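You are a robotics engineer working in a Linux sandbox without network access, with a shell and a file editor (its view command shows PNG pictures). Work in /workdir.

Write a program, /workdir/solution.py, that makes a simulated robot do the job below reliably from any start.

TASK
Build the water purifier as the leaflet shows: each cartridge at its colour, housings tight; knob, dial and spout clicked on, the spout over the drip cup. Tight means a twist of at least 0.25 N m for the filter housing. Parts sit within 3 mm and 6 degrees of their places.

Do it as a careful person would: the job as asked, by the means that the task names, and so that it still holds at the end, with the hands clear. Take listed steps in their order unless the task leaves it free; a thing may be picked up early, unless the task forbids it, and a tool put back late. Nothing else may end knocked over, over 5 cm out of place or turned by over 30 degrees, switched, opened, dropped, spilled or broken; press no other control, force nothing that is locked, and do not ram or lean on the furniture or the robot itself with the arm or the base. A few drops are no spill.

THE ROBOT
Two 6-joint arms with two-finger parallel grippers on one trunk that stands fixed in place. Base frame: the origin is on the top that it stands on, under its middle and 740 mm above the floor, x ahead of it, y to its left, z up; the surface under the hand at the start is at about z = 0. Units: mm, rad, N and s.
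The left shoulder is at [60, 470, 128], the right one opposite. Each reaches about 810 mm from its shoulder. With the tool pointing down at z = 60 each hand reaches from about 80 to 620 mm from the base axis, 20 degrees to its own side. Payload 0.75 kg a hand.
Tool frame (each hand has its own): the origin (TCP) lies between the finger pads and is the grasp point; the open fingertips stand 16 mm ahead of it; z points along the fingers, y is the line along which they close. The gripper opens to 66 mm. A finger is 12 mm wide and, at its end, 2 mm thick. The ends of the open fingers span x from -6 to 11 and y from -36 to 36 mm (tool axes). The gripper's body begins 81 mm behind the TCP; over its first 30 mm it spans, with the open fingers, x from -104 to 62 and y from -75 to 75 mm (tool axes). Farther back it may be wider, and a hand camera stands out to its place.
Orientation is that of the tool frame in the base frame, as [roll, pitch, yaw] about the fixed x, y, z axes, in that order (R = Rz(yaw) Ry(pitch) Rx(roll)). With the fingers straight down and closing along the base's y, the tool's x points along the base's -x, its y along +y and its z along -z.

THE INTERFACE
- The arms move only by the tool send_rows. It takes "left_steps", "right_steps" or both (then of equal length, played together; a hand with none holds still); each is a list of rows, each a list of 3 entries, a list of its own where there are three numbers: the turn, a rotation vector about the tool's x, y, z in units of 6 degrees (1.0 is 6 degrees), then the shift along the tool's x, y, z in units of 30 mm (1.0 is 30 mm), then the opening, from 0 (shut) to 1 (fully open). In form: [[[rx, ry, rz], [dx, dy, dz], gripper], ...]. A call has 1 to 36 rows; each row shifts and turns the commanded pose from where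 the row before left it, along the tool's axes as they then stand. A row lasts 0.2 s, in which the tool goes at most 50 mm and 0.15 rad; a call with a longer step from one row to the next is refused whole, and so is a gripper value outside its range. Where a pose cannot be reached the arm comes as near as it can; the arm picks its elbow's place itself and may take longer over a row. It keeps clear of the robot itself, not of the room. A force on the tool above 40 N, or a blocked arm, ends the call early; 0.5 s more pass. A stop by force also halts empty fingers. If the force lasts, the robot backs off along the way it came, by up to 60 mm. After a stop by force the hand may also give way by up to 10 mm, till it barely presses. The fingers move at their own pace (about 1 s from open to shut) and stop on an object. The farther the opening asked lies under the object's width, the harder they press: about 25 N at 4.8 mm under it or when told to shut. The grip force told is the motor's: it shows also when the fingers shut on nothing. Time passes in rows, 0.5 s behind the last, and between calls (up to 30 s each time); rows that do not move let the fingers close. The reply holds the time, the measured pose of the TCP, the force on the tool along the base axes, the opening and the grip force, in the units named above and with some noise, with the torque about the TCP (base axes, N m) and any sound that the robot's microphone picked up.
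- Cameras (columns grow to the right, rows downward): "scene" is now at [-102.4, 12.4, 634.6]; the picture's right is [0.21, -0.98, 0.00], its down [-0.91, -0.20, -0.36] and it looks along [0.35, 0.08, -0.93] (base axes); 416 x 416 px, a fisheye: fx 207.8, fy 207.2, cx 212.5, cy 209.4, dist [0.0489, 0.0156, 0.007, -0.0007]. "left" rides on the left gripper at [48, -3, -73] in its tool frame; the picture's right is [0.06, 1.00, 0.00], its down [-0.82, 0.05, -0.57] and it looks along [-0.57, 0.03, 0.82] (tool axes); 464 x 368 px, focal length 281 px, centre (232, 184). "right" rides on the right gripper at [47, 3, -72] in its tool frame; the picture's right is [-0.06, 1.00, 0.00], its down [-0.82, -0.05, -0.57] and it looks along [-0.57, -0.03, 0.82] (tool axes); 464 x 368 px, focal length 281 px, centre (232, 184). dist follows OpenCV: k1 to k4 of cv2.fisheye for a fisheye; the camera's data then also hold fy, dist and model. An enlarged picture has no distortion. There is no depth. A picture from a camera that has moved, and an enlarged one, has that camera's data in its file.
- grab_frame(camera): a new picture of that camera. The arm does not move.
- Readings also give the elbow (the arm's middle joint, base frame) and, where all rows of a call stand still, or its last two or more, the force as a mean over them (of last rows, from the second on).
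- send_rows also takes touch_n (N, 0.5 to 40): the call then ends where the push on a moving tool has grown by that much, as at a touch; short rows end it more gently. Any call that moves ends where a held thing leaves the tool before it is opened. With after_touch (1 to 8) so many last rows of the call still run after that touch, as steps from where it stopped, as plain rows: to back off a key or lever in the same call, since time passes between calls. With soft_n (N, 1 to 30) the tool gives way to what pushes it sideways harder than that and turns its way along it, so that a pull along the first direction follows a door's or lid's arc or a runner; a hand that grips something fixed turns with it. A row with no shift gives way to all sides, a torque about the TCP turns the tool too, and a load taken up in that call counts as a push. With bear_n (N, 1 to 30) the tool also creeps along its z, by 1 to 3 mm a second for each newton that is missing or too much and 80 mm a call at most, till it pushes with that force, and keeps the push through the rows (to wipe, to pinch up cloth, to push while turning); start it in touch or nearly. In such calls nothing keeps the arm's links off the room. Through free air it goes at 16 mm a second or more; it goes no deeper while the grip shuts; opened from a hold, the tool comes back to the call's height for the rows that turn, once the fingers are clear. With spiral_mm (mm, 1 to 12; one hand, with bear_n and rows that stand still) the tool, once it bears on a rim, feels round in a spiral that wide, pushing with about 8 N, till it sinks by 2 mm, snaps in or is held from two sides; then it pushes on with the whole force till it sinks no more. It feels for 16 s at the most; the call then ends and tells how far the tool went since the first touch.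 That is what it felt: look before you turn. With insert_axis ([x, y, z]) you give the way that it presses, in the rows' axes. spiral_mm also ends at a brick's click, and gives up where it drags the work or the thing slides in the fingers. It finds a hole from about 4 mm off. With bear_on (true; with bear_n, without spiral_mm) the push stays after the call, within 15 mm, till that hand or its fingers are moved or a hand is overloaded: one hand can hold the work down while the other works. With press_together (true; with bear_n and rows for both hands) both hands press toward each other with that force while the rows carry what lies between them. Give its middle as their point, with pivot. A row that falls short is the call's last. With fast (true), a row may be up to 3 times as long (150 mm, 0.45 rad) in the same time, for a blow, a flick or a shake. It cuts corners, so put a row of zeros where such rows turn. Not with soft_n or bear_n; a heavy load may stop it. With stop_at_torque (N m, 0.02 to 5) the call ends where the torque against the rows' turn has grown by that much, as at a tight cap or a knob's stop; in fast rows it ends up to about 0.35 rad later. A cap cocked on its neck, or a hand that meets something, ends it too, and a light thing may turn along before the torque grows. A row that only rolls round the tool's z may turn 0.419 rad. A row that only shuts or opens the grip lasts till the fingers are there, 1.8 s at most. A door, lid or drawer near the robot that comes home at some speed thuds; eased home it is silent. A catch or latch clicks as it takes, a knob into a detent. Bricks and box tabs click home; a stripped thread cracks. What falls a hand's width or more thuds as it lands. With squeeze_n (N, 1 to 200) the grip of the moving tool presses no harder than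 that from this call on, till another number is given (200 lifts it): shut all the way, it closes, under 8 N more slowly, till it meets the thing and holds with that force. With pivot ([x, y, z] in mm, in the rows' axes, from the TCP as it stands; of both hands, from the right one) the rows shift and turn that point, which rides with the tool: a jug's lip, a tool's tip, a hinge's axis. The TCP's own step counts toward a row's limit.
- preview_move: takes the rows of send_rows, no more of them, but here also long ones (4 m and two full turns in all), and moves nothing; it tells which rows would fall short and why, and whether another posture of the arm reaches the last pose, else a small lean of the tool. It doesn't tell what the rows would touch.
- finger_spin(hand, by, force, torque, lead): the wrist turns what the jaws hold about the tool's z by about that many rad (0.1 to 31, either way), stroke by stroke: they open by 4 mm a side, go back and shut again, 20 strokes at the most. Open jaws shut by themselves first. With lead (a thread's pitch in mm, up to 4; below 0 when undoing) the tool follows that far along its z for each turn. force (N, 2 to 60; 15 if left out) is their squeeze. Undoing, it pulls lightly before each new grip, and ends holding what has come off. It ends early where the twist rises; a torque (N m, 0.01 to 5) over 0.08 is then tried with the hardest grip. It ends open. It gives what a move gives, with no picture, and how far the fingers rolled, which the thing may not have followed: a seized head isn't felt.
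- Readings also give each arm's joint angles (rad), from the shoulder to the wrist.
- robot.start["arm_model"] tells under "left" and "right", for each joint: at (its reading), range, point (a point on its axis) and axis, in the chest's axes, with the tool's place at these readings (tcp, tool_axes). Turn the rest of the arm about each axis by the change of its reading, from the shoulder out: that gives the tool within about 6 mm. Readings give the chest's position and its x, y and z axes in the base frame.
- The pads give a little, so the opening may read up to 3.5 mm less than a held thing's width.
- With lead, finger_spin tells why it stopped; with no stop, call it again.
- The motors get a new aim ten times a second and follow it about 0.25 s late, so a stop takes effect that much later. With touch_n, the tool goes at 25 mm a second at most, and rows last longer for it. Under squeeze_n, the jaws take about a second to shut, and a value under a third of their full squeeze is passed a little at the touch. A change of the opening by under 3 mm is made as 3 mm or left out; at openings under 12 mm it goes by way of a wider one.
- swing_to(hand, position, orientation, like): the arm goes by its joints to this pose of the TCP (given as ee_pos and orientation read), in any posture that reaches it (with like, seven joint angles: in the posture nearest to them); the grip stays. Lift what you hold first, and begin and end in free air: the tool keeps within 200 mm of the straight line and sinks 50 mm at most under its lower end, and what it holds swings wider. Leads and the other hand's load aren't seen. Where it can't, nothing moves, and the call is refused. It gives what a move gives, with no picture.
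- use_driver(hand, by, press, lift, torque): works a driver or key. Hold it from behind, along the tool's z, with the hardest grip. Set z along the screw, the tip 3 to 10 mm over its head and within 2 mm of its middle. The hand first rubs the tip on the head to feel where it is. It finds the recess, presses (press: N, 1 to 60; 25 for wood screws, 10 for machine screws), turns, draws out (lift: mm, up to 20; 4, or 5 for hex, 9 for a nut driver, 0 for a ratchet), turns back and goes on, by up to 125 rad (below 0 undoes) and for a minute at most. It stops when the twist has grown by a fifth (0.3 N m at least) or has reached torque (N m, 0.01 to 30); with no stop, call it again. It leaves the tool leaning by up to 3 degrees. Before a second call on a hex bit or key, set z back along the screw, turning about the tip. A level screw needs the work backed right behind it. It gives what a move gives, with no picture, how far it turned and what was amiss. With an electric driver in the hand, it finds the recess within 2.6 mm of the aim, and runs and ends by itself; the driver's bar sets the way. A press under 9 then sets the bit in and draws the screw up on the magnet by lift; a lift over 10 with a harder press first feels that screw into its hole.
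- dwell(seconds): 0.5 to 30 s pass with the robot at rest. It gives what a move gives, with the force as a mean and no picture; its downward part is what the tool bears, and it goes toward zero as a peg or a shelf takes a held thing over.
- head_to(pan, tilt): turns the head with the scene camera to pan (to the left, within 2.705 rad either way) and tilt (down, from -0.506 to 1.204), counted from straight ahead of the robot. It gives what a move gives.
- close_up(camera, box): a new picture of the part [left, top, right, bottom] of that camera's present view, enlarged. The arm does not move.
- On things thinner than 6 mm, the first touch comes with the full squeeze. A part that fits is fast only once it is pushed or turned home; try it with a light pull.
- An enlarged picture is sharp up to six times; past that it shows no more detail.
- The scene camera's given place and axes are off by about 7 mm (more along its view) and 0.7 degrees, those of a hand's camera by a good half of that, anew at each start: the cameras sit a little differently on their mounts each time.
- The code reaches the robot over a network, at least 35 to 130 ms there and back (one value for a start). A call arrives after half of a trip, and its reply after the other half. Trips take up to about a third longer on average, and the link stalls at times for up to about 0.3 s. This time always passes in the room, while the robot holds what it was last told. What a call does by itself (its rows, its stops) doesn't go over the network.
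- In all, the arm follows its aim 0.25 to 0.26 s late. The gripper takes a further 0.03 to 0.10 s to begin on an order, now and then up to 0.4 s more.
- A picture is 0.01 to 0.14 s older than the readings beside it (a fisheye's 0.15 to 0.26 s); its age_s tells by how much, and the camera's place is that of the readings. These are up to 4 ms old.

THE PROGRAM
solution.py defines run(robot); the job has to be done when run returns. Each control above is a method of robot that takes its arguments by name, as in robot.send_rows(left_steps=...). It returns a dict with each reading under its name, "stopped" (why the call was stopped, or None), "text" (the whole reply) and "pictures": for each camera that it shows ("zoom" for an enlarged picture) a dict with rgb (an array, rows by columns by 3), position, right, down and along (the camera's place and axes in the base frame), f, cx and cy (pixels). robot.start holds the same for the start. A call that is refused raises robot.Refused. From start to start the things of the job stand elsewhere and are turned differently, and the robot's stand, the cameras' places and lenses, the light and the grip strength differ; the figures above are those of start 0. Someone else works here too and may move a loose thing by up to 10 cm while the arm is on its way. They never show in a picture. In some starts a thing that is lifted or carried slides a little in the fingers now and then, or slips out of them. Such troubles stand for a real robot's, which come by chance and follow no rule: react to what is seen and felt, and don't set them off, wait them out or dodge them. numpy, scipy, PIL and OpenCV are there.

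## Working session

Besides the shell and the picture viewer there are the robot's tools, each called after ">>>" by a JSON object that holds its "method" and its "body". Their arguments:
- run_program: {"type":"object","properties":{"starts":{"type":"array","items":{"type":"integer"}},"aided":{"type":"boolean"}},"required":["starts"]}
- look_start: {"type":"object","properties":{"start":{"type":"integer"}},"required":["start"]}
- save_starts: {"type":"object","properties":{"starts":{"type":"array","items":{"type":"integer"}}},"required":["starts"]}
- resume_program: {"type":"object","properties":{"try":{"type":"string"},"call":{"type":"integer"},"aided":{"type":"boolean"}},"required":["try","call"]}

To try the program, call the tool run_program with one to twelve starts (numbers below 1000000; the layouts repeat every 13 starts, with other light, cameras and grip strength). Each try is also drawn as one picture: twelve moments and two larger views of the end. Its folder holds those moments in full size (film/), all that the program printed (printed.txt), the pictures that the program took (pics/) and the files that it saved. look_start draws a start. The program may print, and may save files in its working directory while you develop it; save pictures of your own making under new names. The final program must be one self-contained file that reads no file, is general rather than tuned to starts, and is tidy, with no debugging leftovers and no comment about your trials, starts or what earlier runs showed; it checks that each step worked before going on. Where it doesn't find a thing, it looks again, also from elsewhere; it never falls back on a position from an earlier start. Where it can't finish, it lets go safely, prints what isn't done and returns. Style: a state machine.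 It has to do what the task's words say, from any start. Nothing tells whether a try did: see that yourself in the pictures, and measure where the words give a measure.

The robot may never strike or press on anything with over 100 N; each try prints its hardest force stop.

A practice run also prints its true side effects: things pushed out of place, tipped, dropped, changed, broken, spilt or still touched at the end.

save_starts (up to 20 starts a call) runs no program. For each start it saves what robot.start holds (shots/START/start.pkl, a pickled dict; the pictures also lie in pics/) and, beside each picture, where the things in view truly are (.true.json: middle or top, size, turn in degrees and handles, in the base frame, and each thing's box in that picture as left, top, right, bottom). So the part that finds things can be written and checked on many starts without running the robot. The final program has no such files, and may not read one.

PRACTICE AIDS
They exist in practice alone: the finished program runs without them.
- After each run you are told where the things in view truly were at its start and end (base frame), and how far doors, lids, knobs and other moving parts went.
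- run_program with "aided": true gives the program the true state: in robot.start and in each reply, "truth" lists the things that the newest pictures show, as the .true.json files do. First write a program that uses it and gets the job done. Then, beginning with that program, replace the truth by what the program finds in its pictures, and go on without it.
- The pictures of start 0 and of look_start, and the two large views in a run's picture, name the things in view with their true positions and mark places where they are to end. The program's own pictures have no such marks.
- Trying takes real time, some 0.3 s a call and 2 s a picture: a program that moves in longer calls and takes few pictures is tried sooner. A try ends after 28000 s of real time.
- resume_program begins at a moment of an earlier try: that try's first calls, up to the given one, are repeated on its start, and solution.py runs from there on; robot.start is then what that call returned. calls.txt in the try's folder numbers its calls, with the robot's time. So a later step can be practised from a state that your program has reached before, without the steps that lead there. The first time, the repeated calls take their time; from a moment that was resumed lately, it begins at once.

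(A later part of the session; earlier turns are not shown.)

```bash
cd /workdir; for k in 52 54 55 62; do echo "=========== $k"; grep -v 'search\|^left\|^right\|^head\|seek\|^screw\|^twist' runs/043_start$k/log.txt | cut -c1-150 | awk '/PLAN month/{f=1} /PLAN spout collar/{f=0} f' | grep -v '^--\|^grasp' | awk '/^centred|^down/{n++; if(n>6) next} !/^centred|^down/{n=0} {print}' | head -62; done | cut -c1-140
```

```text
=========== 52
PLAN month dial right merit 1.16 seat leans 8 8 from [ 192.47 -298.87   -0.05] truth [-4.2  1.1 -0.   0.   0. ]
sight month dial found 0.82/0.86 vis 1.00 [-0.04  0.1   0.    1.99 -1.9   0.88] truth [-2.2 -0.8  0.8  0.1  0. ]
grip 0.86/0.93 vis 0.70 [-0.03  0.31  0.02  0.21  0.09 -0.2 ] opening 38.2 truth [-1.5 -1.4  1.1  0.2  0. ] before [-1.3 -1.3  0.9  0.2  0. 
base found 0.94 vis 0.06 [-0.08 -0.03 -0.02  0.17 -1.86 -0.23] sd [0.42 0.15 0.53]
grip 0.89/0.98 vis 0.69 [ 0.32  0.   -0.06 -0.03 -0.17  0.34] opening 38.2 truth [-0.3 -3.6  0.2  0.4  1. ] before [-0.5 -3.5  0.6  0.2  1. 
centred 5.4 [-0.16  0.06 18.43]
down to 4 [ 0.04 -0.59  4.78] [-4.7, -8.0, -1.8]
   ! 732 None ['heard: snap']
press 25 [-0.23 -0.31  0.15] [-3.5, -6.3, -5.3] ['snap']
sight month dial found 0.81/0.82 vis 1.00 [ 0.39  0.34 -0.   -0.2  -1.38  0.07] truth [ 0.5 -2.8 -0.2  0.4  0. ]
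TRUTH month dial [-115.  -42.] z[29.0, 43.0] tilt 0 yaw -80 base [273.0, 32.0, 28.0] 156.0
PLAN flow knob right merit 1.71 (array([510.,  20.]), np.float64(0.0)) leans 24 24 from [  80.13 -256.75   -0.01] truth [-3.   1.8 -0.   0. 
sight flow knob found 0.91/0.94 vis 1.00 [-0.02 -0.25  0.01  3.01 -2.16  1.37] truth [ 0.  -0.4  1.4  0.3  0. ]
grip 0.96/0.99 vis 0.61 [-0.09  0.4   0.05 -0.26  0.14  0.27] opening 28.0 truth [-1.   0.5  0.7  0.6  0. ] before [-0.7  0.4  0.8  0.2  0. 
grip 0.91/0.96 vis 0.61 [-0.06 -0.01  0.05  1.26  0.24  0.22] opening 28.0 truth [-0.2 -4.9  0.5  0.9  1. ] before [ 0.6 -4.2  1.3  0.9  1. 
down to -2 [1.   0.23 0.1 ] [-10.6, -11.9, 0.6]
down to -2 [1.52 1.34 0.21] [9.4, 10.0, 2.5]
sight flow knob found 0.86/0.90 vis 1.00 [-0.15  0.37 -0.    1.4   1.55  0.84] truth [ 0.2 -4.6  0.8  0.4  0. ]
TRUTH flow knob  base [273.0, 32.0, 28.0] 156.0
PLAN flow knob left merit 2.02 seat leans 24 24 from [511.4   21.55   0.84] truth [ 0.2 -4.6  0.8  0.4  0. ]
sight flow knob found 0.88/0.95 vis 0.98 [ 0.34  0.03 -0.04 -1.53  3.32 -0.93] truth [-1.4 -1.4 -0.1  0.4  0. ]
grip 0.94/0.99 vis 0.67 [-0.36  0.54  0.2   0.14  0.41  0.66] opening 29.0 truth [-0.9 -1.6 -0.3  1.3  1. ] before [-1.3 -1.8  0.4  0.7  1. 
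base found 0.81 vis 0.18 [-0.05 -0.21 -0.69  0.3  -0.69  0.36] sd [0.08 0.23 0.29]
grip 0.89/0.93 vis 0.66 [-0.17 -0.03  0.05  0.88 -0.37  0.08] opening 29.0 truth [ 0.6 -1.   0.5  0.4  1. ] before [ 1.1 -1.7  1.   0.2  1. 
centred 1.0 [ 0.22 -0.3  13.88]
down to 4 [-0.67  0.99  3.93] [-0.9, 0.3, -0.6]
press 25 [-1.    4.5  -0.27] [1.2, 0.1, 3.6] []
press 30 [-1.24  4.99 -0.53] [2.1, -0.3, 7.0] []
press 30 [-1.07  5.55  0.06] [-1.1, 1.2, -0.8] []
TROUBLE click the flow knob has not clicked on
grip 0.90/0.95 vis 0.58 [ 1.07 -6.45 -0.42 -5.4   0.09 -0.35] opening 27.8 truth [ 0.4 -1.2  0.1  4.7  5. ] before [-0.5  3.5 -1.9  2.1  5. 
base found 0.85 vis 0.18 [ 0.   -0.18 -0.65  0.39 -0.73  0.48] sd [0.09 0.22 0.29]
grip 0.89/0.93 vis 0.58 [ 0.28  0.07 -0.08  0.81 -0.27 -0.3 ] opening 27.8 truth [ 0.2 -1.7  0.5  0.4  1. ] before [ 0.5 -2.6  0.4  0.2  1. 
centred 0.5 [-0.54  0.03 13.08]
down to 4 [ 0.22 -1.83  9.16] [0.2, 0.9, 8.3]
centred 0.3 [-0.15  0.08 13.36]
down to 4 [ 0.12 -0.3   9.15] [-1.9, 4.1, 4.1]
down to 4 [-0.03 -0.4   9.15] [-0.8, 2.5, 6.1]
centred 0.4 [ 0.24 -0.23 13.36]
press 25 [-0.07  0.02  0.98] [1.1, -0.8, -3.6] []
   ! 826 None ['heard: snap']
press 30 [ 0.05 -0.41 -0.42] [1.4, -5.1, -4.7] ['snap']
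sight flow knob found 0.77/0.81 vis 1.00 [ 0.58  0.37  0.01  0.65 -0.94  0.34] truth [-0.9 -1.3  0.8  0.6  0. ]
TRUTH flow knob [ 48. -44.] z[29.0, 49.0] tilt 0 yaw -244 base [272.0, 32.0, 28.0] 156.0
PLAN drip cup right merit 2.28 (array([490., -60.]), np.float64(0.0)) leans 8 8 from [ 195.37 -224.65   -0.08] truth [-4.3  0.3 -0.1  0.2  0
sight drip cup found 0.82/0.83 vis 1.00 [ 0.13  0.03  0.04  1.93 -0.98 -0.74] truth [-2.4 -0.7 -0.8  0.1  0. ]
grip 0.66/0.65 vis 0.85 [ 0.09  0.27 -0.01  1.42 -0.01  1.33] opening 52.5 truth [-2.6 -0.4 -1.2  0.2  0. ] before [-2.3  0.7  0.3  0.1  0. 
grip 0.68/0.71 vis 0.86 [ 0.15 -2.72  0.03  1.53  0.36  0.2 ] opening 52.2 truth [-1.4 -3.9 -1.1  3.3  3. ] before [-0.1 -3.2 -0.4  0.6  3. 
down to -2 [-0.97  0.69  0.66] [-11.9, -10.8, -0.7]
down to -2 [ 0.83  2.17 -1.5 ] [12.8, 12.7, 3.5]
sight drip cup found 0.81/0.83 vis 1.00 [ 0.12 -0.06  0.01  1.02  2.33 -1.3 ] truth [-0.4 -3.6 -1.3  0.1  0. ]
TRUTH drip cup  base [272.0, 32.0, 28.0] 156.0
PLAN drip cup left merit 1.35 seat leans 31 31 from [491.02 -57.67  -1.3 ] truth [-0.4 -3.6 -1.3  0.1  0. ]
sight drip cup found 0.72/0.74 vis 1.00 [ 0.02  0.16  0.02 -1.21  0.56 -1.01] truth [-1.6 -3.1 -2.3  0.2  0. ]
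grip 0.73/0.74 vis 0.76 [ 0.    0.37 -0.   -0.42  0.7   0.39] opening 53.0 truth [-1.2 -3.6 -2.3  1.   0. ] before [-2.  -3.2 -2.2  0.6  0. 
base found 0.72 vis 0.08 [-0.09 -0.05 -0.42  0.1  -0.05  0.92] sd [0.16 0.36 0.34]
grip 0.75/0.75 vis 0.77 [ 0.08  0.04 -0.07  1.07 -0.72 -0.58] opening 53.0 truth [-0.8 -2.8 -0.8  0.6  0. ] before [-0.4 -4.2 -0.7  0.5  0. 
centred 0.6 [-0.21 -0.41  9.37]
down to -2 [-0.55 -0.06  0.79] [0.4, 2.3, 6.2]
down to -2 [-0.81  0.31 -0.65] [-3.2, 5.3, 4.4]
sight drip cup found 0.77/0.75 vis 0.81 [ 0.96 -0.24 -0.   -0.02  0.77 -1.42] truth [-0.6 -0.8 -0.5  0.9  0. ]
TRUTH drip cup [122. -35.] z[26.0, 48.0] tilt 0 yaw -106 base [272.0, 32.0, 28.0] 156.0
=========== 54
PLAN month dial right merit 0.88 seat leans 16 16 from [  86.24 -236.89   -0.05] truth [ 0.6 -1.1 -0.   0.   0. ]
sight month dial found 0.82/0.82 vis 1.00 [ 0.01 -0.04  0.    0.58  0.05  1.42] truth [ 1.2 -1.   1.4  0.1  0. ]
grip 0.93/1.00 vis 0.70 [-0.42  0.05  0.16  0.67  0.66  0.1 ] opening 39.2 truth [ 1.6 -1.   1.7  0.1  0. ] before [ 1.2 -0.2  2.   0.4  0. 
base found 1.00 vis 0.10 [-0.01 -0.02  0.21 -1.95 -1.12 -0.49] sd [0.23 0.13 0.37]
grip 0.89/0.95 vis 0.67 [ 0.03 -0.11 -0.04  0.02 -0.49  0.13] opening 38.0 truth [-1.7 -0.8 -0.7  0.1  1. ] before [-2.1 -0.4 -0.5  0.1  1. 
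centred 0.9 [ 0.13  0.25 13.88]
down to 4 [-0.1   0.35  1.23] [-1.8, -7.4, -1.7]
   ! 576 None ['heard: snap']
press 25 [-1.65 -1.27 -4.19] [3.1, 11.3, -0.1] ['snap']
sight month dial found 0.86/0.91 vis 1.00 [-0.18  0.37  0.02 -0.29  0.07 -0.16] truth [-1.1 -1.3 -0.6  0.4  0. ]
TRUTH month dial [-115.  -44.] z[29.0, 43.0] tilt 0 yaw 152 base [300.0, -6.0, 28.0] -94.0
PLAN flow knob right merit 1.52 seat leans 16 16 from [ 337.92 -459.26   -0.04] truth [ 0.8 -1.2 -0.   0.   0. ]
sight flow knob found 0.66/0.78 vis 1.00 [ 0.03  0.03 -0.    2.74  1.29 -1.53] truth [ 3.5  0.1 -1.6  0.1  0. ]
grip 0.80/0.85 vis 0.70 [ 0.16  0.2   0.02  0.17  0.34 -3.66] opening 28.8 truth [ 3.9 -0.   2.4  0.1  0. ] before [ 3.1 -0.4 -1.2  0.3  0. 
base found 0.96 vis 0.13 [-0.04 -0.03 -0.08 -0.16 -0.97 -0.51] sd [0.08 0.18 0.32]
grip 0.73/0.81 vis 0.70 [  0.31 -20.5    0.18  -4.18  -0.35   0.04] opening 28.8 truth [-1.4 -2.2  0.6 20.2  0. ] before [ 0.1 -1.4  0.9  0.
TROUBLE align the flow knob has slid in the fingers
grip 0.61/0.71 vis 0.61 [ 0.32 -0.55  0.09  0.08  0.64 -1.12] opening 28.8 truth [-1.4 -2.1  1.3 20.9  0. ] before [-1.7 -1.5  0.2 20.4  0. 
base found 1.00 vis 0.08 [-0.05  0.    0.    0.82 -1.04 -0.94] sd [0.16 0.25 0.41]
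grip 0.62/0.71 vis 0.61 [-0.12  0.57  0.05  0.67 -0.59  0.06] opening 28.8 truth [-0.4 -3.3  0.8  0.4 21. ] before [-0.3 -4.1  0.6  0.2 21. 
centred 0.5 [ 0.19 -0.04 13.46]
down to 4 [ 1.29  2.5  11.16] [-0.1, -1.3, 4.8]
down to 4 [ 1.38  2.89 11.03] [-1.3, -2.5, 5.3]
centred 0.9 [ 0.13 -0.39 14.28]
down to 4 [ 0.75  2.55 11.03] [0.2, -0.6, 4.3]
down to 4 [ 0.84  2.53 11.08] [-1.0, -2.2, 4.2]
   ! 633 None ['heard: snap']
press 25 [-2.74 -2.16 -0.43] [-0.3, -0.1, -3.6] ['snap']
sight flow knob found 0.86/0.89 vis 1.00 [-0.59  0.38 -0.01  0.4   0.48  1.19] truth [ 1.2 -1.6  0.2  0.7  0. ]
TRUTH flow knob [ 49. -44.] z[29.0, 49.0] tilt 0 yaw 250 base [300.0, -6.0, 28.0] -94.0
PLAN drip cup right merit 1.62 seat leans 16 16 from [157.4  -45.99   0.05] truth [ 0.  -0.6  0.   0.1  0. ]
sight drip cup found 0.68/0.69 vis 1.00 [ 0.2   0.47 -0.12 -0.02 -0.39 -0.67] truth [ 0.1 -1.1 -0.6  0.4  0. ]
grip 0.59/0.57 vis 0.82 [-0.66 -0.04  0.22  0.13  0.7   0.54] opening 52.8 truth [ 0.2 -1.2 -1.8  1.   0. ] before [ 0.5 -0.6 -1.3  0.3  0. 
base found 0.73 vis 0.04 [ 0.04 -0.    0.15  0.38 -1.12  0.08] sd [0.2  0.24 0.5 ]
grip 0.66/0.70 vis 0.82 [ 0.5  -0.1  -0.17 -0.67 -0.52  0.05] opening 52.8 truth [ 1.3 -0.2 -1.6  0.8  1. ] before [ 0.5 -0.3 -1.7  0.5  1. 
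centred 0.5 [-0.05  0.46  9.08]
down to -2 [ 0.02  0.18 -0.71] [-1.7, -2.5, -1.1]
sight drip cup found 0.71/0.70 vis 0.82 [-0.73 -0.43  0.01 -0.96 -0.97 -1.1 ] truth [ 0.9 -0.3 -1.   0.8  0. ]
TRUTH drip cup [124. -35.] z[26.0, 48.0] tilt 0 yaw 191 base [300.0, -6.0, 28.0] -94.0
PLAN drip grille right merit 1.26 seat leans 24 24 from [157.98 110.62  -0.01] truth [-0.3 -1.1 -0.5  0.   0. ]
sight drip grille found 0.90/0.87 vis 1.00 [ 0.07  0.23 -0.   -1.19 -0.85 -1.89] truth [-1.5 -1.9 -2.4  0.2  0. ]
grip 0.86/0.91 vis 0.77 [-0.15 -0.56  0.1   0.27  0.57 -0.63] opening 44.8 truth [-1.  -2.2 -1.3  0.5  0. ] before [-1.3 -1.5 -1.8  0.3  0. 
base found 0.84 vis 0.27 [ 0.12 -0.09  0.16  0.35 -0.8  -0.27] sd [0.13 0.15 0.24]
grip 0.80/0.83 vis 0.77 [-0.14  0.32  0.02 -0.58 -0.53 -0.08] opening 44.8 truth [ 0.4  0.1 -0.2  0.8  1. ] before [-0.  -0.4 -0.5  0.4  1. 
centred 0.1 [-0.1   0.   10.06]
down to -1 [0.71 2.55 2.57] [-1.3, -2.1, 3.3]
down to -1 [0.83 2.54 2.26] [-0.9, -1.1, 1.1]
down to -2 [0.75 2.74 2.37] [0.8, 2.6, 2.6]
down to -2 [0.83 2.83 2.27] [1.1, 0.5, 3.6]
centred 0.5 [-0.24  0.25  5.88]
sight drip grille found 0.89/0.91 vis 0.65 [-3.2   5.81  0.03 -4.45 -2.38  1.8 ] truth [ 0.2  1.1 -2.   6.5  8. ]
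TROUBLE inspect the drip grille does not sit right
TRUTH drip grille [125. -38.] z[42.0, 57.0] tilt 8 yaw 34 base [300.0, -6.0, 28.0] -94.0
PLAN drip grille right merit 1.97 seat leans 6 0 from [ 252.59 -122.86   43.53] truth [ 0.2  1.1 -2.   6.5  8. ]
sight drip grille found 0.98/1.00 vis 0.71 [-0.64  0.8   0.05  0.07 -1.91  0.8 ] truth [ 0.3 -0.8 -1.2  7.5  8. ]
TROUBLE grasp the drip grille is not in the fingers
BENCH off [('drip grille', array([-10.6,   1.9,  21.1,  99.4,   8. ]))]
PLAN drip grille right merit 0.58 seat leans 58 48 from [ 237.92 -121.15   71.88] truth [-10.6   1.9  21.1  99.4   8. ]
sight drip grille found 0.24/0.22 vis 0.84 [-1.58  9.73  0.73 11.7   8.29 -2.8 ] truth [  1.   10.2  17.6 108.8   8. ]
TROUBLE locate the drip grille is not where it was
BENCH off [('drip grille', array([-5.9,  0.3, 11.8, 14.6,  8. ]))]
PLAN drip grille right merit 1.94 seat leans 2 16 from [ 246.32 -124.24   57.48] truth [-5.9  0.3 11.8 14.6  8. ]
=========== 55
PLAN month dial right merit 1.57 seat leans 24 24 from [ 122.74 -277.01   -0.04] truth [ 1.3  1.  -0.   0.   0. ]
sight month dial found 0.91/0.94 vis 1.00 [-0.17 -0.1   0.    1.84  0.16  1.69] truth [3.2 1.2 1.6 0.2 0. ]
grip 0.95/1.00 vis 0.69 [-0.27  0.25  0.14  0.72  0.28 -0.61] opening 39.2 truth [3.6 1.1 1.3 0.8 0. ] before [2.6 1.1 1.1 0.4 0. ]
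base found 1.00 vis 0.07 [-0.04 -0.    0.02  0.99 -0.5  -0.35] sd [0.16 0.27 0.34]
grip 0.90/0.96 vis 0.69 [-0.07 -0.24 -0.   -0.72 -0.32  0.2 ] opening 39.2 truth [ 1.2  1.1 -0.3  0.2  0. ] before [ 1.4  0.3 -0.4  0.5  0. 
centred 0.8 [-0.33  0.17 12.31]
down to 4 [0.21 1.27 5.3 ] [1.5, 5.0, 0.0]
press 25 [0.36 1.27 1.45] [1.1, 3.8, 1.3] []
   ! 570 None ['heard: snap']
press 30 [ 0.84 -0.08 -4.47] [0.8, 4.2, 2.2] ['snap']
sight month dial found 0.85/0.88 vis 1.00 [-0.64 -0.3  -0.    0.2  -0.19  0.39] truth [0.8 0.6 0.  0.7 0. ]
TRUTH month dial [-115.  -44.] z[29.0, 43.0] tilt 0 yaw -2 base [274.0, 54.0, 28.0] 13.0
PLAN flow knob right merit 1.78 seat leans 24 24 from [501.53  13.95  -0.06] truth [ 1.7  1.3 -0.1  0.   0. ]
sight flow knob found 0.87/0.89 vis 1.00 [-0.12  0.08 -0.01 -2.31  0.67  2.37] truth [-0.6  2.   2.3  0.2  0. ]
grip 0.92/0.97 vis 0.65 [ 0.23  0.75 -0.14  1.43 -0.42  0.62] opening 28.1 truth [-0.7  2.1  2.2  1.1  1. ] before [0.1 2.9 3.3 0.3 1. ]
base found 0.82 vis 0.21 [-0.05 -0.04 -0.09  0.28  0.35  0.44] sd [0.1  0.18 0.23]
grip 0.89/0.95 vis 0.64 [ 0.26 -0.09 -0.09 -0.91  0.3   0.12] opening 28.1 truth [0.3 1.8 1.1 0.6 0. ] before [0.4 0.9 0.9 0.5 0. ]
centred 1.4 [ 0.82 -0.16 11.84]
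down to 4 [0.11 0.38 5.06] [2.2, 3.3, 0.3]
   ! 620 None ['heard: snap']
press 25 [ 0.04 -0.17  0.52] [2.5, 4.9, 2.4] ['snap']
sight flow knob found 0.77/0.81 vis 1.00 [-0.65  0.04  0.   -0.1  -0.55  0.62] truth [-0.4  1.1  1.1  0.7  0. ]
TRUTH flow knob [ 49. -44.] z[29.0, 49.0] tilt 0 yaw -119 base [274.0, 54.0, 28.0] 13.0
PLAN drip cup right merit 1.78 seat leans 16 16 from [ 580.75 -282.85   -0.06] truth [ 4.4  0.5 -0.1  0.2  0. ]
sight drip cup found 0.78/0.79 vis 1.00 [ 0.15 -0.27  0.02 -1.77  3.3   2.8 ] truth [2.5 3.8 2.7 0.4 0. ]
grip 0.54/0.58 vis 0.82 [-0.26 -0.31  0.1  -1.12  0.4   0.06] opening 52.9 truth [1.9 3.7 2.6 0.3 0. ] before [0.9 3.  2.3 0.5 0. ]
base found 0.69 vis 0.11 [ 0.07  0.11 -0.02  0.06  0.21  1.39] sd [0.16 0.26 0.42]
grip 0.64/0.63 vis 0.82 [-0.19  0.33  0.02 -0.03 -0.44 -0.37] opening 52.9 truth [-0.4  2.5 -0.   0.6  0. ] before [-0.8  2.6 -0.4  0.3  0. 
centred 1.6 [-0.03 -0.39  7.43]
down to -2 [ 0.41 -0.37  1.68] [-4.2, -6.1, -0.9]
down to -2 [0.47 0.41 0.64] [5.2, 6.9, 1.2]
sight drip cup found 0.69/0.67 vis 0.83 [-1.   -0.29  0.06  0.19 -1.18 -0.93] truth [-0.2  1.5  0.5  0.9  0. ]
TRUTH drip cup [122. -36.] z[26.0, 48.0] tilt 0 yaw 148 base [274.0, 54.0, 28.0] 13.0
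PLAN drip grille left merit 2.20 seat leans 0 0 from [170.06 273.21  -0.02] truth [-1.8 -1.2 -0.5  0.   0. ]
sight drip grille found 0.94/0.94 vis 1.00 [-0.16 -0.13  0.    1.56  2.   -2.06] truth [-0.2  0.8 -2.6  0.2  0. ]
grip 0.96/0.99 vis 0.80 [ 0.   -0.05 -0.    0.83  0.39 -0.79] opening 45.1 truth [-0.2  2.1 -1.7  0.3  0. ] before [-0.1  1.2 -2.5  0.3  0. 
base found 0.84 vis 0.05 [ 0.02 -0.01 -0.02  0.19 -0.35  0.41] sd [0.19 0.26 0.54]
grip 0.91/0.98 vis 0.80 [ 0.07  0.05 -0.01 -0.55 -0.41 -0.15] opening 45.1 truth [-0.6  0.7 -1.1  0.1  0. ] before [-0.5  1.4 -1.3  0.2  0. 
centred 0.7 [ 0.09 -0.57 10.45]
down to -1 [ 0.37 -0.49  2.64] [-3.4, 3.0, 1.0]
down to -1 [ 0.82 -0.75  2.74] [3.3, -3.5, 4.8]
centred 0.3 [-0.07  0.01  7.03]
down to -1 [ 0.71 -0.55  2.44] [0.5, -0.1, 3.4]
down to -1 [ 0.91 -0.74  2.43] [4.4, -5.4, 4.6]
TROUBLE insert the drip grille does not go on
grip 0.80/0.95 vis 0.77 [ 0.08  5.85 -0.01  1.06  0.5  -0.76] opening 45.1 truth [-0.8  1.2 -0.1  5.9  4. ] before [-0.9  0.2 -0.8  0.1  4. 
base found 0.86 vis 0.05 [ 0.    0.01  0.08  0.46 -0.15  0.38] sd [0.19 0.25 0.53]
grip 0.81/0.87 vis 0.77 [-0.3   1.08  0.03 -0.41 -0.57 -0.64] opening 45.1 truth [-0.4  0.8  0.5  1.4  1. ] before [-0.   1.3 -0.2  0.3  1. 
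centred 0.4 [ 0.31 -0.08  9.82]
down to -1 [ 1.07 -1.27  4.64] [0.2, -1.5, 3.5]
down to -1 [ 1.42 -1.49  4.64] [-0.9, 1.1, 2.8]
centred 1.2 [ 0.93 -0.11  7.94]
down to -1 [ 0.92 -0.47  4.54] [1.3, -1.3, 4.1]
down to -1 [ 0.74 -0.38  4.74] [-1.2, 1.1, 2.8]
TROUBLE insert the drip grille does not go on
grip 0.85/0.99 vis 0.75 [ 0.12  1.18 -0.02  0.57  0.64  0.63] opening 45.1 truth [-0.2  1.  -0.7  1.3  2. ] before [-0.6  0.4 -0.1  0.5  2. 
base found 0.70 vis 0.02 [ 0.01 -0.    0.08  0.35 -0.09  0.23] sd [0.27 0.23 0.56]
grip 0.79/0.88 vis 0.75 [-0.14  2.59  0.   -0.21 -0.65 -0.91] opening 45.1 truth [-0.3  0.9  0.5  2.8  0. ] before [ 0.2  1.4 -0.4  0.3  0. 
centred 0.5 [ 0.1  -0.08  9.56]
down to -1 [ 2.4  -1.98  5.26] [1.5, -1.0, 2.8]
down to -1 [ 2.53 -2.19  5.38] [2.6, -3.3, 4.9]
centred 1.3 [-0.22 -0.37 10.57]
=========== 62
PLAN month dial right merit 0.96 seat leans 31 31 from [  70.59 -323.35   -0.04] truth [ 8.3 -1.  -0.   0.   0. ]
sight month dial found 0.08/0.09 vis 0.79 [ -0.02   0.02  -0.    -2.83 -11.15   6.53] truth [  9.1 -67.3   6.5   0.    0. ]
TROUBLE locate the month dial is not where it was
PLAN month dial right merit 1.45 seat leans 24 24 from [  65.92 -268.08   -0.05] truth [ 7.2 -0.9 -0.   0.   0. ]
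sight month dial found 0.72/0.73 vis 1.00 [ 0.33  0.49  0.02 -1.75 -0.08  0.85] truth [ 5.5 -1.   0.8  0.5  0. ]
grip 0.66/0.81 vis 0.73 [-0.01  0.38 -0.01 -0.26  0.03  2.23] opening 38.4 truth [ 5.4 -0.9 -1.   1.2  0. ] before [ 6.  -1.3  1.1  1.   0. 
base found 0.97 vis 0.08 [ 0.01 -0.04  0.54  0.3  -0.02  0.12] sd [0.18 0.13 0.4 ]
grip 0.64/0.68 vis 0.73 [-0.1   0.22 -0.05  0.45  0.07 -1.29] opening 38.4 truth [ 0.9  0.4 -0.6  0.4  1. ] before [ 0.8  0.5 -2.   0.2  1. 
centred 2.0 [-0.25 -0.07 11.05]
down to 4 [0.17 0.32 7.25] [-0.5, -3.1, -0.6]
down to 4 [0.11 0.48 5.96] [-0.5, -0.1, -0.6]
   ! 590 None ['heard: snap']
press 25 [ 0.94 -1.04 -1.28] [-1.5, -0.8, -2.9] ['snap']
sight month dial found 0.72/0.74 vis 1.00 [-0.46 -0.21  0.    0.13 -0.14 -0.49] truth [ 1.  -0.1 -0.4  0.5  0. ]
TRUTH month dial [-116.  -43.] z[29.0, 43.0] tilt 0 yaw -42 base [305.0, 69.0, 28.0] -2.0
PLAN flow knob right merit 2.02 seat leans 16 16 from [ 316.75 -230.87   -0.06] truth [ 6.2  3.6 -0.1  0.   0. ]
sight flow knob found 0.88/0.93 vis 1.00 [-0.36 -0.1  -0.02 -2.42 -1.08  2.4 ] truth [3.7 2.6 2.3 0.4 0. ]
grip 0.91/1.00 vis 0.60 [ 0.09  0.52 -0.05 -0.38 -0.46  1.13] opening 27.9 truth [4.2 2.1 1.6 1.  0. ] before [3.3 2.  2.6 0.5 0. ]
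base found 0.93 vis 0.17 [-0.13 -0.32  0.2   0.15  0.67  0.81] sd [0.1  0.14 0.22]
grip 0.87/0.95 vis 0.60 [ 0.06  0.04  0.01 -0.08  0.52 -0.  ] opening 27.9 truth [0.8 2.8 0.2 0.4 1. ] before [1.2 2.6 0.1 0.4 1. ]
centred 0.6 [-0.01 -0.17 13.57]
down to 4 [0.07 0.17 7.35] [-2.5, -5.7, 0.0]
down to 4 [0.13 0.46 5.07] [-0.4, -0.1, 0.0]
   ! 626 None ['heard: snap']
press 25 [-0.35  0.23 -0.54] [-1.9, -0.6, -3.1] ['snap']
sight flow knob found 0.77/0.82 vis 1.00 [-0.56  0.36 -0.01 -0.19  0.03 -0.41] truth [0.5 3.1 0.4 0.7 0. ]
TRUTH flow knob [ 49. -45.] z[29.0, 49.0] tilt 0 yaw 40 base [305.0, 69.0, 28.0] -2.0
PLAN drip cup right merit 1.83 seat leans 24 24 from [ 205.39 -218.17   -0.07] truth [ 5.5  1.6 -0.1  0.1  0. ]
sight drip cup found 0.72/0.72 vis 1.00 [ 0.18  0.06  0.02 -1.05  0.32  0.1 ] truth [4.4 1.9 0.  0.1 0. ]
grip 0.69/0.67 vis 0.79 [-0.22  0.47  0.04  0.34 -0.53  0.75] opening 52.4 truth [ 5.   1.5 -0.5  0.3  0. ] before [4.5 1.4 0.3 0.2 0. ]
base found 0.48 vis 0.03 [ 0.04 -0.02  0.11  1.19 -0.13  0.69] sd [0.16 0.26 0.42]
grip 0.71/0.72 vis 0.79 [ 0.18  0.01 -0.03 -0.71  0.59 -0.19] opening 52.4 truth [ 1.4  4.7 -1.   0.3  0. ] before [ 2.1  4.3 -1.5  0.2  0. 
centred 0.5 [0.18 0.2  9.42]
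down to -2 [-0.82  0.77 -0.74] [-2.2, -1.7, -1.1]
sight drip cup found 0.71/0.70 vis 0.82 [-0.73 -0.34  0.   -0.07 -0.14 -0.72] truth [ 0.9  4.6 -0.   0.8  0. ]
TRUTH drip cup [122. -39.] z[26.0, 48.0] tilt 0 yaw -129 base [305.0, 69.0, 28.0] -2.0
PLAN drip grille left merit 1.88 seat leans 8 8 from [302.84 199.52  -0.04] truth [-3.6  1.8 -0.5  0.   0. ]
sight drip grille found 0.93/0.92 vis 1.00 [-0.   -0.   -0.    0.35  1.11 -2.24] truth [-3.2  2.9 -2.8  0.   0. ]
grip 0.95/0.99 vis 0.81 [-0.03  0.05 -0.07 -0.29 -1.45 -0.82] opening 44.9 truth [-2.8  2.4 -1.8  0.3  0. ] before [-1.8  1.3 -2.7  0.2  0. 
base found 0.49 vis 0.01 [ 0.   -0.03 -0.07  0.   -1.28  0.03] sd [0.28 0.43 0.63]
grip 0.81/0.94 vis 0.81 [ 0.25 -0.34  0.05  1.09  1.33  0.53] opening 44.9 truth [ 0.1  2.4 -0.3  0.7  0. ] before [-1.1  1.2  0.3  0.6  0. 
centred 0.3 [0.14 0.24 9.97]
down to -1 [-0.19 -0.15  1.36] [-1.7, 1.8, -0.3]
down to -1 [-0.19 -0.15  1.36] [0.2, 0.2, 1.0]
down to -2 [-0.4  -0.35  1.36] [-4.6, 6.8, -0.5]
down to -2 [ 0.05 -0.6   1.19] [0.4, 0.0, 1.1]
sight drip grille found 1.00/1.00 vis 0.65 [ 0.05  0.04 -0.    0.64 -1.2  -0.86] truth [ 0.5  2.6 -1.4  0.1  0. ]
TRUTH drip grille [122. -38.] z[42.0, 51.0] tilt 0 yaw 127 base [305.0, 69.0, 28.0] -2.0
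```

```bash
cd /workdir; cat dev/src/65_scan.py; sed -n 286,312p dev/src/80_job.py; sed -n 108,152p dev/src/20_shapes.py
```

```text
# ---------------------------------------------------------- finding things

# The scores that are needed to believe that a part lies in some way.
USUAL, ON_STUB, FALLEN, LEANING = 0.42, 0.5, 0.55, 0.6


def tones(view):
    """Per pixel: how much lighter and how much bluer it is than the bare table around it."""
    small = np.log(cv2.resize(view.rgb, None, fx=1 / 8, fy=1 / 8, interpolation=cv2.INTER_AREA).clip(4))
    shown = cv2.resize(view.free, small.shape[1::-1], interpolation=cv2.INTER_AREA)[..., None]
    table = np.median(small[shown[..., 0] > 0.9], axis=0)
    for reach, width in ((30, 0.2), (16, 0.1), (9, 0.06), (6, 0.05)):
        off = small - table
        unlike = (off ** 2 + 8 * (off - off.mean(2, keepdims=True)) ** 2).mean(2, keepdims=True)
        weight = shown * np.exp(-unlike / width ** 2)
        table = table + blurred(weight * off, reach) / (blurred(weight, reach)[..., None] + 0.01)
    tone = np.log(blurred(view.rgb, 1.0).clip(4)) - cv2.resize(table, view.rgb.shape[1::-1])
    return np.dstack([tone.mean(2), tone[..., 2] - tone[..., 0]]).astype(np.float32)


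def turned(pose, step, limit=360):
    return pose_of(turn(2, np.arange(0, limit, step) * DEG)) @ pose


def postures(shape):
    """The ways in which a shape rests on a level top over the origin: as it is laid out, and after a fall."""
    def resting(axes, height):
        return pose_of(axes, UP * height - axes @ shape.centre)

    if shape is SPOUT:
        return [], [turned(resting(turn(1, 3 * DEG) @ turn(0, side * np.pi / 2) @ turn(1, -np.pi / 2), 7.5), 6)
                    for side in (-1, 1)]
    upright, inverted = (resting(turn(0, angle), shape.height / 2)[None] for angle in (0, np.pi))
    lying = turned(resting(turn(1, np.pi / 2), shape.radius - 1), 7.5, 180 if shape is CARTRIDGE else 360)
    return {RING: ([upright], []), CARTRIDGE: ([upright], [lying]), HOUSING: ([lying, upright], [inverted])}.get(
        shape, ([upright], [inverted, lying]))


def tumbles(shape):
    """A round shape with its axis in all directions, a little over the origin."""
    count = int(shape.size ** 2 / 11)
    slopes = np.arccos(np.linspace(0.99, {RING: 0.3, CARTRIDGE: 0}.get(shape, -0.9), count))
    axes = turn(2, np.arange(count) * 2.4) @ turn(1, slopes)
    return pose_of(axes, UP * 15 - axes @ shape.centre)


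class Scan:
    """A picture of the table in which the things of the job are looked for."""
    spots = grid(np.arange(20, 700, 2.5), np.arange(-620, 621, 2.5))

    def __init__(self, view, bench):
        self.view, self.bench = view, bench
        self.tones = tones(view)
        self.places = np.c_[self.spots, bench.floor(self.spots)]
        self.telling = np.ones_like(view.free)  # how much a pixel's colour tells of a loose thing
        for label in BASE.labels[1:]:
            corners = view.project(carry(bench.base, label + grid((-34, 34), (-9, 9), [0])))[0]
            cv2.fillConvexPoly(self.telling, cv2.convexHull(corners.clip(-2e4, 2e4).astype(np.int32)), 0.45)
        self.telling *= view.free

    def coloured(self, colour):
        low, high = zip(*colour)
        return (cv2.inRange(self.tones, low, high) > 0) * self.telling

    def seen(self, points, solids):
        """Which of the points the picture shows."""
        seen = self.view.shows(points)
        for solid in solids:
            seen &= ~solid.hides(points, self.view.eye, 0.0)
        return seen

    def judge(self, shape, colour, pose, others, tilt=0.004):
        """Fits a shape near a pose. Returns how well it matches (at most 1) and the fit."""
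        fit = fit_shape([self.view], shape, pose, [tilt, tilt, 0.08, 5, 5, 0.5], 4, others)
        samples = carry(fit.pose, shape.samples)
        seen = self.seen(samples, others)
        if not seen.any() or clearance(samples, others) < -4:
            return 0.0, fit
        share = look_up(self.coloured(colour), self.view.project(samples[seen])[0]).mean()
        return fit.found * min(share / 0.75, 1) * min(fit.visible / 0.7, 1) ** 0.5, fit

    def search(self, shape, colour, ways, others, places, free=False):
        """Matches of a shape in one of the given ways at one of the places. If it is free, it
        may be nearer or farther, and lean on whatever is there."""
        mask = self.coloured(colour)
        near = blurred(mask, 0.7 * shape.radius * self.view.f / self.view.eye[2])
        centres = places + UP * carry(ways[0], shape.centre)[2]
        keep = look_up(near, self.view.project(centres)[0]) > 0.06
        if places is self.places:
            keep[keep] = clearance(centres[keep, None], others) > 0
        poses = []
        for way in ways:
            pixels = self.view.project(places[keep, None] + carry(way, shape.samples[::2]))[0]
            poses.append(shifted(way, places[keep][look_up(mask, pixels).mean(1) > 0.4 + 0.15 * free]))
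        guesses = best_poses(self.view, shape, np.concatenate(poses), 1.5 if len(ways) == 1 else 2.0, 12 + 12 * free, 6)
        if free:
            guesses = [self.rested(shape, pose, others) for pose in guesses]
        return [self.judge(shape, colour, pose, others, 0.08 if free else 0.004) for pose in guesses]

    def rested(self, shape, pose, others):
        """The pose moved along the line of sight till the shape meets something."""
        poses = shifted(pose, span(75, 1.5)[:, None] * unit(carry(pose, shape.centre) - self.view.eye))
        points = spread_over(poses, surface_points(shape, 24))
        return poses[np.argmax(np.minimum(clearance(points, others), points[..., 2].min(-1)) < -0.5)]

    def find_leaflet(self):
        """The leaflet as a leaning card and the stand behind it, by its lower edge."""
        bright = cv2.morphologyEx(self.coloured(PALE), cv2.MORPH_OPEN, np.ones((3, 3))).astype(np.uint8)
        outline = self.view.project(carry(self.bench.base, grid((-166, 166), (-79, 79), (0, DECK))))[0]
        cv2.fillConvexPoly(bright, cv2.convexHull(outline.astype(np.int32)), 0)
        _, labels, stats, _ = cv2.connectedComponentsWithStats(bright)
        card = labels == 1 + np.argmax((stats[1:, cv2.CC_STAT_TOP] < 8) * stats[1:, cv2.CC_STAT_AREA])
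        columns = np.flatnonzero(card.any(0))
        rays = self.view.rays(np.c_[columns, len(card) - card[::-1, columns].argmax(0)])
        edge = self.view.eye - rays * self.view.eye[2] / rays[:, 2:]
        slope = theilslopes(edge[:, 0], edge[:, 1])[0]
        offset = np.median(edge[:, 0] - slope * edge[:, 1])
        edge = edge[np.abs(edge[:, 0] - slope * edge[:, 1] - offset) < 6, 1]
        middle, half = (edge.min() + edge.max()) / 2, np.ptp(edge) / 2 + 5
        foot = pose_of(turn(2, -np.arctan(slope)), (offset + slope * middle, middle, 0))
        return [box((0, -half, -5), (150, half, 320)).placed(foot @ pose_of(turn(1, 30 * DEG)))]

    def find_base(self):
        """Follows the base if it has been shifted."""
        bench = self.bench
        for steps in (np.zeros((1, 6)), grid([0], [0], span(0.5, 0.025), span(120, 4), span(120, 4), [0])):
            for pose in best_poses(self.view, BASE, nudged(bench.base, steps), 2.5, 3, 10):
                on_it = [solid.placed(pose @ inverse(bench.base))
                         for part in bench.parts if part.home for solid in part.solids]
                fit = fit_shape([self.view], BASE, pose, [0.002, 0.002, 0.03, 6, 6, 0.5], 6, on_it)
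                if fit.visible < 0.04 and len(steps) == 1:
                    return
                if fit.found > 0.55 and fit.visible > 0.04:
                    say('head base %.2f %.2f' % (fit.found, fit.visible), step_between(bench.base, fit.pose) * (150, 150, 150, 1, 1, 1))  #dev
                    if np.linalg.norm(step_between(bench.base, fit.pose) * (150, 150, 150, 1, 1, 1)) > 2.5:
                        bench.move_base(level(fit.pose))
                    return
        raise Trouble("the base is not to be seen")

    def find_stand(self, shape):
        """Finds the rings' board or the spout's block, unless it is still where it was."""
        stands = self.bench.stands
        known = stands.pop(shape, None)
        others = self.bench.solids(*(part for part in self.bench.parts if not part.home))
        if known is None or self.judge(shape, WOOD, known, others)[0] < 0.25:
            places = self.places[::3] * (1, 1, 0)
            matches = self.search(shape, WOOD, turned(np.eye(4), 4, 180), others, places)
            score, fit = max(matches, key=lambda match: match[0], default=(0.0, None))
            known = fit.pose if score > 0.25 else known
        if known is not None:
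            stands[shape] = known
        self.places = np.c_[self.spots, self.bench.floor(self.spots)]

    def still_there(self, part):
        """Whether a part lies where it is thought to, or may lie hidden there."""
        others = self.bench.solids(part)
        score, fit = self.judge(part.kind.shape, part.colour, part.pose, others)
        hidden = self.seen(carry(part.pose, part.kind.shape.samples), others).mean() < 0.5
        return hidden or score > 0.35 and np.linalg.norm(step_between(part.pose, fit.pose)[3:]) < 8

    def chances(self, part):
        """How a part may lie, the usual ways first: the score that is needed, the ways and the places."""
        shape, stands = part.kind.shape, self.bench.stands
        usual, fallen = postures(shape)
        yield from ((USUAL, ways, self.places) for ways in usual)
        if shape is SPOUT and PEG_BLOCK in stands:
            around = stands[PEG_BLOCK][:3, 3] + grid(span(24, 2), span(24, 2), [0])
            yield USUAL, turned(pose_of(SPOUT_ON_PEG[:3, :3], UP * SPOUT_ON_PEG[2, 3]), 5), around
        if part.losses:
            seats = np.array([carry(self.bench.base, twin.seat[:3, 3]) for twin in self.bench.twins(part)])
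            if shape is SPOUT:
                yield ON_STUB, np.vstack([turned(np.eye(4), 4), turned(shifted(SPOUT_LOOSE, 3 * UP), 4)]), seats
            else:
                yield USUAL, np.eye(4)[None], seats + UP * part.kind.drop * (shape is HOUSING)
        if part.losses or part.pose is None:
            yield from ((FALLEN, ways, self.places) for ways in fallen)
        if part.losses and shape.round:
            yield LEANING, tumbles(shape), self.places[np.linalg.norm(self.spots - part.losses[0][:2, 3], axis=1) < 120]

    def find_part(self, part):
        """Looks for a part all over the picture. Poses from which it has gone missing count less."""
        shape, others, best = part.kind.shape, self.bench.solids(part), -np.inf
        for needed, ways, places in self.chances(part):
            colour = MIRROR if needed == ON_STUB else part.colour
            for score, fit in self.search(shape, colour, ways, others, places, needed == LEANING):
                missed = sum(np.linalg.norm((fit.pose - pose)[:3, 2:] * (25, 1)) < 10 for pose in part.losses)
                merit = score - 0.6 * needed - 0.15 * missed
                score > 0.3 and say('   search', part.name, needed, '%.2f' % score, fit.pose[:3, 3], fit.pose[:3, 2], '%.2f %.2f' % (fit.found, fit.visible))  #dev
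                if score > needed and merit > best:
                    best, part.pose = merit, fit.pose

    def find_loose_things(self):
        """Checks the stands and the loose parts that are known, and looks for the others, the tall ones first."""
        for shape in (RING_BOARD, PEG_BLOCK):
            self.find_stand(shape)
        loose = [part for part in self.bench.parts if not part.home]
        for part in loose:
            if part.pose is not None and not self.bench.entry(part, part.pose) and not self.still_there(part):
                part.pose = None
        for part in sorted(loose, key=lambda part: (part.kind is not FILTER, -part.kind.shape.size)):
            if part.pose is None:
                self.find_part(part)


        """Looks over the table, where things may have been moved."""
        self.park()
        scan = Scan(self.head.look(), self.bench)
        scan.find_base()
        scan.find_loose_things()
        show_bench(scan)  #dev
        if self.part.losses:
            return self.search if self.part.pose is None else self.review
        return self.plan if self.bench.supply(self.part) else self.search

    def search(self):
        """Looks for a missing part with the hands' cameras, first where it was lost."""
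        part = self.part
        looks = [(arm, pose[:2, 3], roll, 240) for pose in part.losses[-1:] for arm in self.rig.arms for roll in (1, -1)]
        looks += [(arm, (x, y * arm.sign), 0, 340) for arm in self.rig.arms for x, y in SEARCH_SPOTS]
        for arm, spot, roll, distance in looks:
            self.park(but=arm)
            if self.aim_camera(arm, np.r_[spot, 0], -0.35, roll, distance):
                Scan(arm.look(), self.bench).find_part(part)
                if part.pose is not None:
                    return self.review
        if not self.bench.supply(part):
            raise Trouble(f"the {part.name} is not to be seen")
        return self.plan

    def review(self):
        """A part that has fallen onto a seat may be where it belongs."""
STUB = Lathe([(0, 0, 0), (8.7, 0, 0), (8.7, 10.3, 0.2), (6, 10.3, 0), (6, 25, 0.2), (0, 25, 0)], DARK_INSIDE, 1.5)
SEAT = Lathe([(27.7, 0, -1), (30, 0, -1), (30, 5, 0.3), (28, 5, 0.3)], pitch=5)


class PurifierBase:
    """The base: x runs along it toward the spout, y toward the heads, and z = 0 is the table."""
    round = False
    half = (162.0, 75.0)
    heads = [np.array([x, 35.0, DECK]) for x in (-115.0, -31.0, 53.0)]
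    labels = [np.array([x, -8.0, DECK]) for x in (-115.0, -31.0, 53.0)]
    dial_post = np.array([-115.0, -43.0, DECK])
    knob_post = np.array([49.0, -43.0, DECK])
    stub = np.array([127.0, 35.0, DECK])
    seat = np.array([122.0, -34.0, DECK])

    def __init__(self):
        self.features = [(HEAD, at) for at in self.heads] + [
            (POST, self.dial_post), (POST, self.knob_post), (STUB, self.stub), (SEAT, self.seat)]
        self.bosses = [cylinder(23.4, DECK, DECK + 15, at[:2]) for at in self.heads]
        self.bosses += [cylinder(7.3, DECK, DECK + 30, at[:2]) for at in self.heads]
        self.bosses += [cylinder(8, DECK, DECK + 25, self.stub[:2])]
        self.bosses += [cylinder(4.5, DECK, DECK + 12, at[:2]) for at in (self.dial_post, self.knob_post)]
        self.solids = [box((-162, -75, 0), (162, 75, DECK)), cylinder(30, 0, DECK + 5, self.seat[:2])] + self.bosses

    def edges(self, eye):
        rows = []
        for i, middle in enumerate(self.labels):
            half, kind = ((32.3, 7.35), DARK_LINE) if i == 0 else ((32.8, 7.85), DARK_INSIDE)
            for out, along, reach, length in sides(half):
                at = middle + out * reach
                rows.append(line_edge(at - along * (length - 1.5), at + along * (length - 1.5), 2.5,
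                                      out=out, kind=kind))
        for out, along, reach, length in sides((160.7, 74.4)):
            if eye @ out < reach - 5:
                at = out * reach + UP * (DECK - 1.8)
                rows.append(line_edge(at - along * (length - 10), at + along * (length - 10), 7,
                                      out=-out, weight=0.3, kind=DARK_INSIDE))
        rows = np.concatenate(rows)
        for boss in self.bosses:
            rows = rows[~boss.hides(rows[:, :3], eye, 1.0)]
        rows = [rows]
        for shape, at in self.features:
            rows.append(shape.edges(eye - at))
            rows[-1][:, :3] += at
        return np.concatenate(rows)
```

```bash
cd /workdir; ls runs/043_start52/v0[01]*.jpg | sed 's/.*\///' | tr '\n' ' ' | cut -c1-600; echo; ls runs/043_start56/v0[01]*.jpg | sed 's/.*\///' | tr '\n' ' '| cut -c1-500; echo; ls runs/043_start61/v01*.jpg | sed 's/.*\///' | tr '\n' ' '; echo; grep -A22 'TROUBLE grasp' runs/043_start56/log.txt | head -30 | cut -c1-150; grep -A16 'TROUBLE bring' runs/043_start61/log.txt | cut -c1-150
```

```text
v0057_bench.jpg v0061_sight.jpg v0073_grip.jpg v0087_bench.jpg v0091_sight.jpg v0104_bench.jpg v0108_sight.jpg v0131_bench.jpg v0135_sight.jpg v0158_bench.jpg v0162_sight.jpg v0167_sight.jpg v0191_bench.jpg v0195_sight.jpg v0199_sight.jpg 

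v0065_bench.jpg v0069_sight.jpg v0079_grip.jpg v0081_base.jpg v0083_grip.jpg v0090_sight.jpg v0099_bench.jpg v0103_sight.jpg v0120_bench.jpg v0124_sight.jpg v0141_bench.jpg v0145_sight.jpg v0161_bench.jpg v0165_sight.jpg v0180_bench.jpg v0184_sight.jpg 

v0100_sight.jpg v0107_grip.jpg v0109_base.jpg v0111_grip.jpg v0120_sight.jpg v0132_bench.jpg v0136_sight.jpg v0150_grip.jpg v0164_bench.jpg v0168_sight.jpg v0187_bench.jpg v0195_bench.jpg 
TROUBLE grasp the sealing ring 2 is not in the fingers
-- 108 retreat 278 real 786
-- 111 choose 283 real 790
-- 111 survey 283 real 790
head base 0.86 0.96 [ 0.14  0.07  0.01 -0.02  0.05  0.  ]
   search sealing ring 2 0.42 0.94 [326.68 315.74  13.97] [0. 0. 1.] 0.94 0.78
   search sealing ring 2 0.42 0.54 [323.24 311.44  13.98] [ 0. -0.  1.] 0.56 0.76
   search sealing ring 2 0.42 0.50 [322.55 312.07  13.89] [0. 0. 1.] 0.55 0.75
   search sealing ring 2 0.42 0.36 [331.5  318.66  13.97] [0. 0. 1.] 0.43 0.78
   search sealing ring 2 0.6 0.94 [305.49 399.    22.08] [ 0. -0.  1.] 0.94 1.00
   search sealing ring 2 0.6 0.93 [305.49 399.    22.05] [ 0. -0.  1.] 0.93 1.00
   search sealing ring 2 0.6 0.93 [325.25 314.56  16.14] [ 0.01 -0.    1.  ] 0.93 1.00
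   search sealing ring 2 0.6 0.93 [304.04 397.55  24.32] [ 0.01 -0.01  1.  ] 0.93 1.00
   search sealing ring 2 0.6 0.93 [324.5  313.97  17.29] [0. 0. 1.] 0.93 1.00
   search sealing ring 2 0.6 0.93 [306.93 400.42  19.84] [ 0.   -0.01  1.  ] 0.93 0.98
   search sealing ring 2 0.6 0.93 [323.69 313.38  18.48] [ 0.01 -0.    1.  ] 0.93 1.00
   search sealing ring 2 0.6 0.76 [322.92 312.24  17.28] [-0.04 -0.13  0.99] 0.76 0.93
   search sealing ring 2 0.6 0.72 [321.93 311.46  18.44] [0.07 0.1  0.99] 0.72 0.97
   search sealing ring 2 0.6 0.93 [308.36 401.87  17.63] [0. 0. 1.] 0.93 0.70
   search sealing ring 2 0.6 0.93 [304.04 397.54  24.31] [ 0. -0.  1.] 0.93 1.00
   search sealing ring 2 0.6 0.70 [321.48 311.01  19.63] [-0.02 -0.14  0.99] 0.70 1.00
   search sealing ring 2 0.6 0.93 [304.05 397.54  24.31] [0. 0. 1.] 0.93 1.00
   search sealing ring 2 0.6 0.71 [322.21 313.07  17.35] [-0.13 -0.01  0.99] 0.71 1.00
--
TROUBLE grasp the sealing ring 2 is not in the fingers
-- 129 retreat 311 real 836
-- 132 choose 317 real 841
-- 132 survey 317 real 841
head base 0.86 0.96 [ 0.19  0.07  0.04 -0.05  0.05  0.04]
   search sealing ring 2 0.42 0.94 [327.08 315.13  13.96] [0. 0. 1.] 0.94 0.79
TROUBLE bring the left arm was stopped: stopped in row 6 (left hand): the held thing left the tool; the commanded pose is now the measured one
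-- 152 retreat 319 real 913
-- 155 choose 324 real 917
-- 155 survey 324 real 917
head base 0.78 0.96 [ 0.11  0.2  -0.18 -0.02  0.17  0.05]
   search sealing ring 2 0.6 0.90 [211.75 -13.16  31.75] [0.01 0.03 1.  ] 1.00 0.57
   search sealing ring 2 0.6 0.68 [205.99 -12.65  51.38] [-0.66  0.08  0.75] 0.82 1.00
   search sealing ring 2 0.6 0.66 [205.31 -12.57  52.84] [-0.67  0.07  0.74] 0.81 1.00
   search sealing ring 2 0.6 0.70 [205.93 -12.66  51.45] [-0.66  0.04  0.75] 0.83 1.00
   search sealing ring 2 0.6 0.82 [212.61 -13.12  30.42] [-0.01  0.01  1.  ] 1.00 0.47
   search sealing ring 2 0.6 0.67 [207.29 -12.74  48.62] [-0.66  0.05  0.75] 0.83 1.00
   search sealing ring 2 0.6 0.78 [210.9  -13.99  37.22] [-0.1   0.21  0.97] 0.80 0.79
   search sealing ring 2 0.6 0.92 [211.89 -13.16  31.79] [-0.01  0.03  1.  ] 1.00 0.59
   search sealing ring 2 0.6 0.75 [211.25 -12.89  38.79] [-0.25 -0.02  0.97] 0.84 0.93
   search sealing ring 2 0.6 0.60 [210.83 -13.17  40.2 ] [-0.49  0.22  0.84] 0.76 0.75
   search sealing ring 2 0.6 0.68 [210.67 -12.55  40.18] [-0.33 -0.16  0.93] 0.76 0.89
   search sealing ring 2 0.6 0.62 [212.09 -13.66  35.97] [-0.31  0.24  0.92] 0.76 0.64
```

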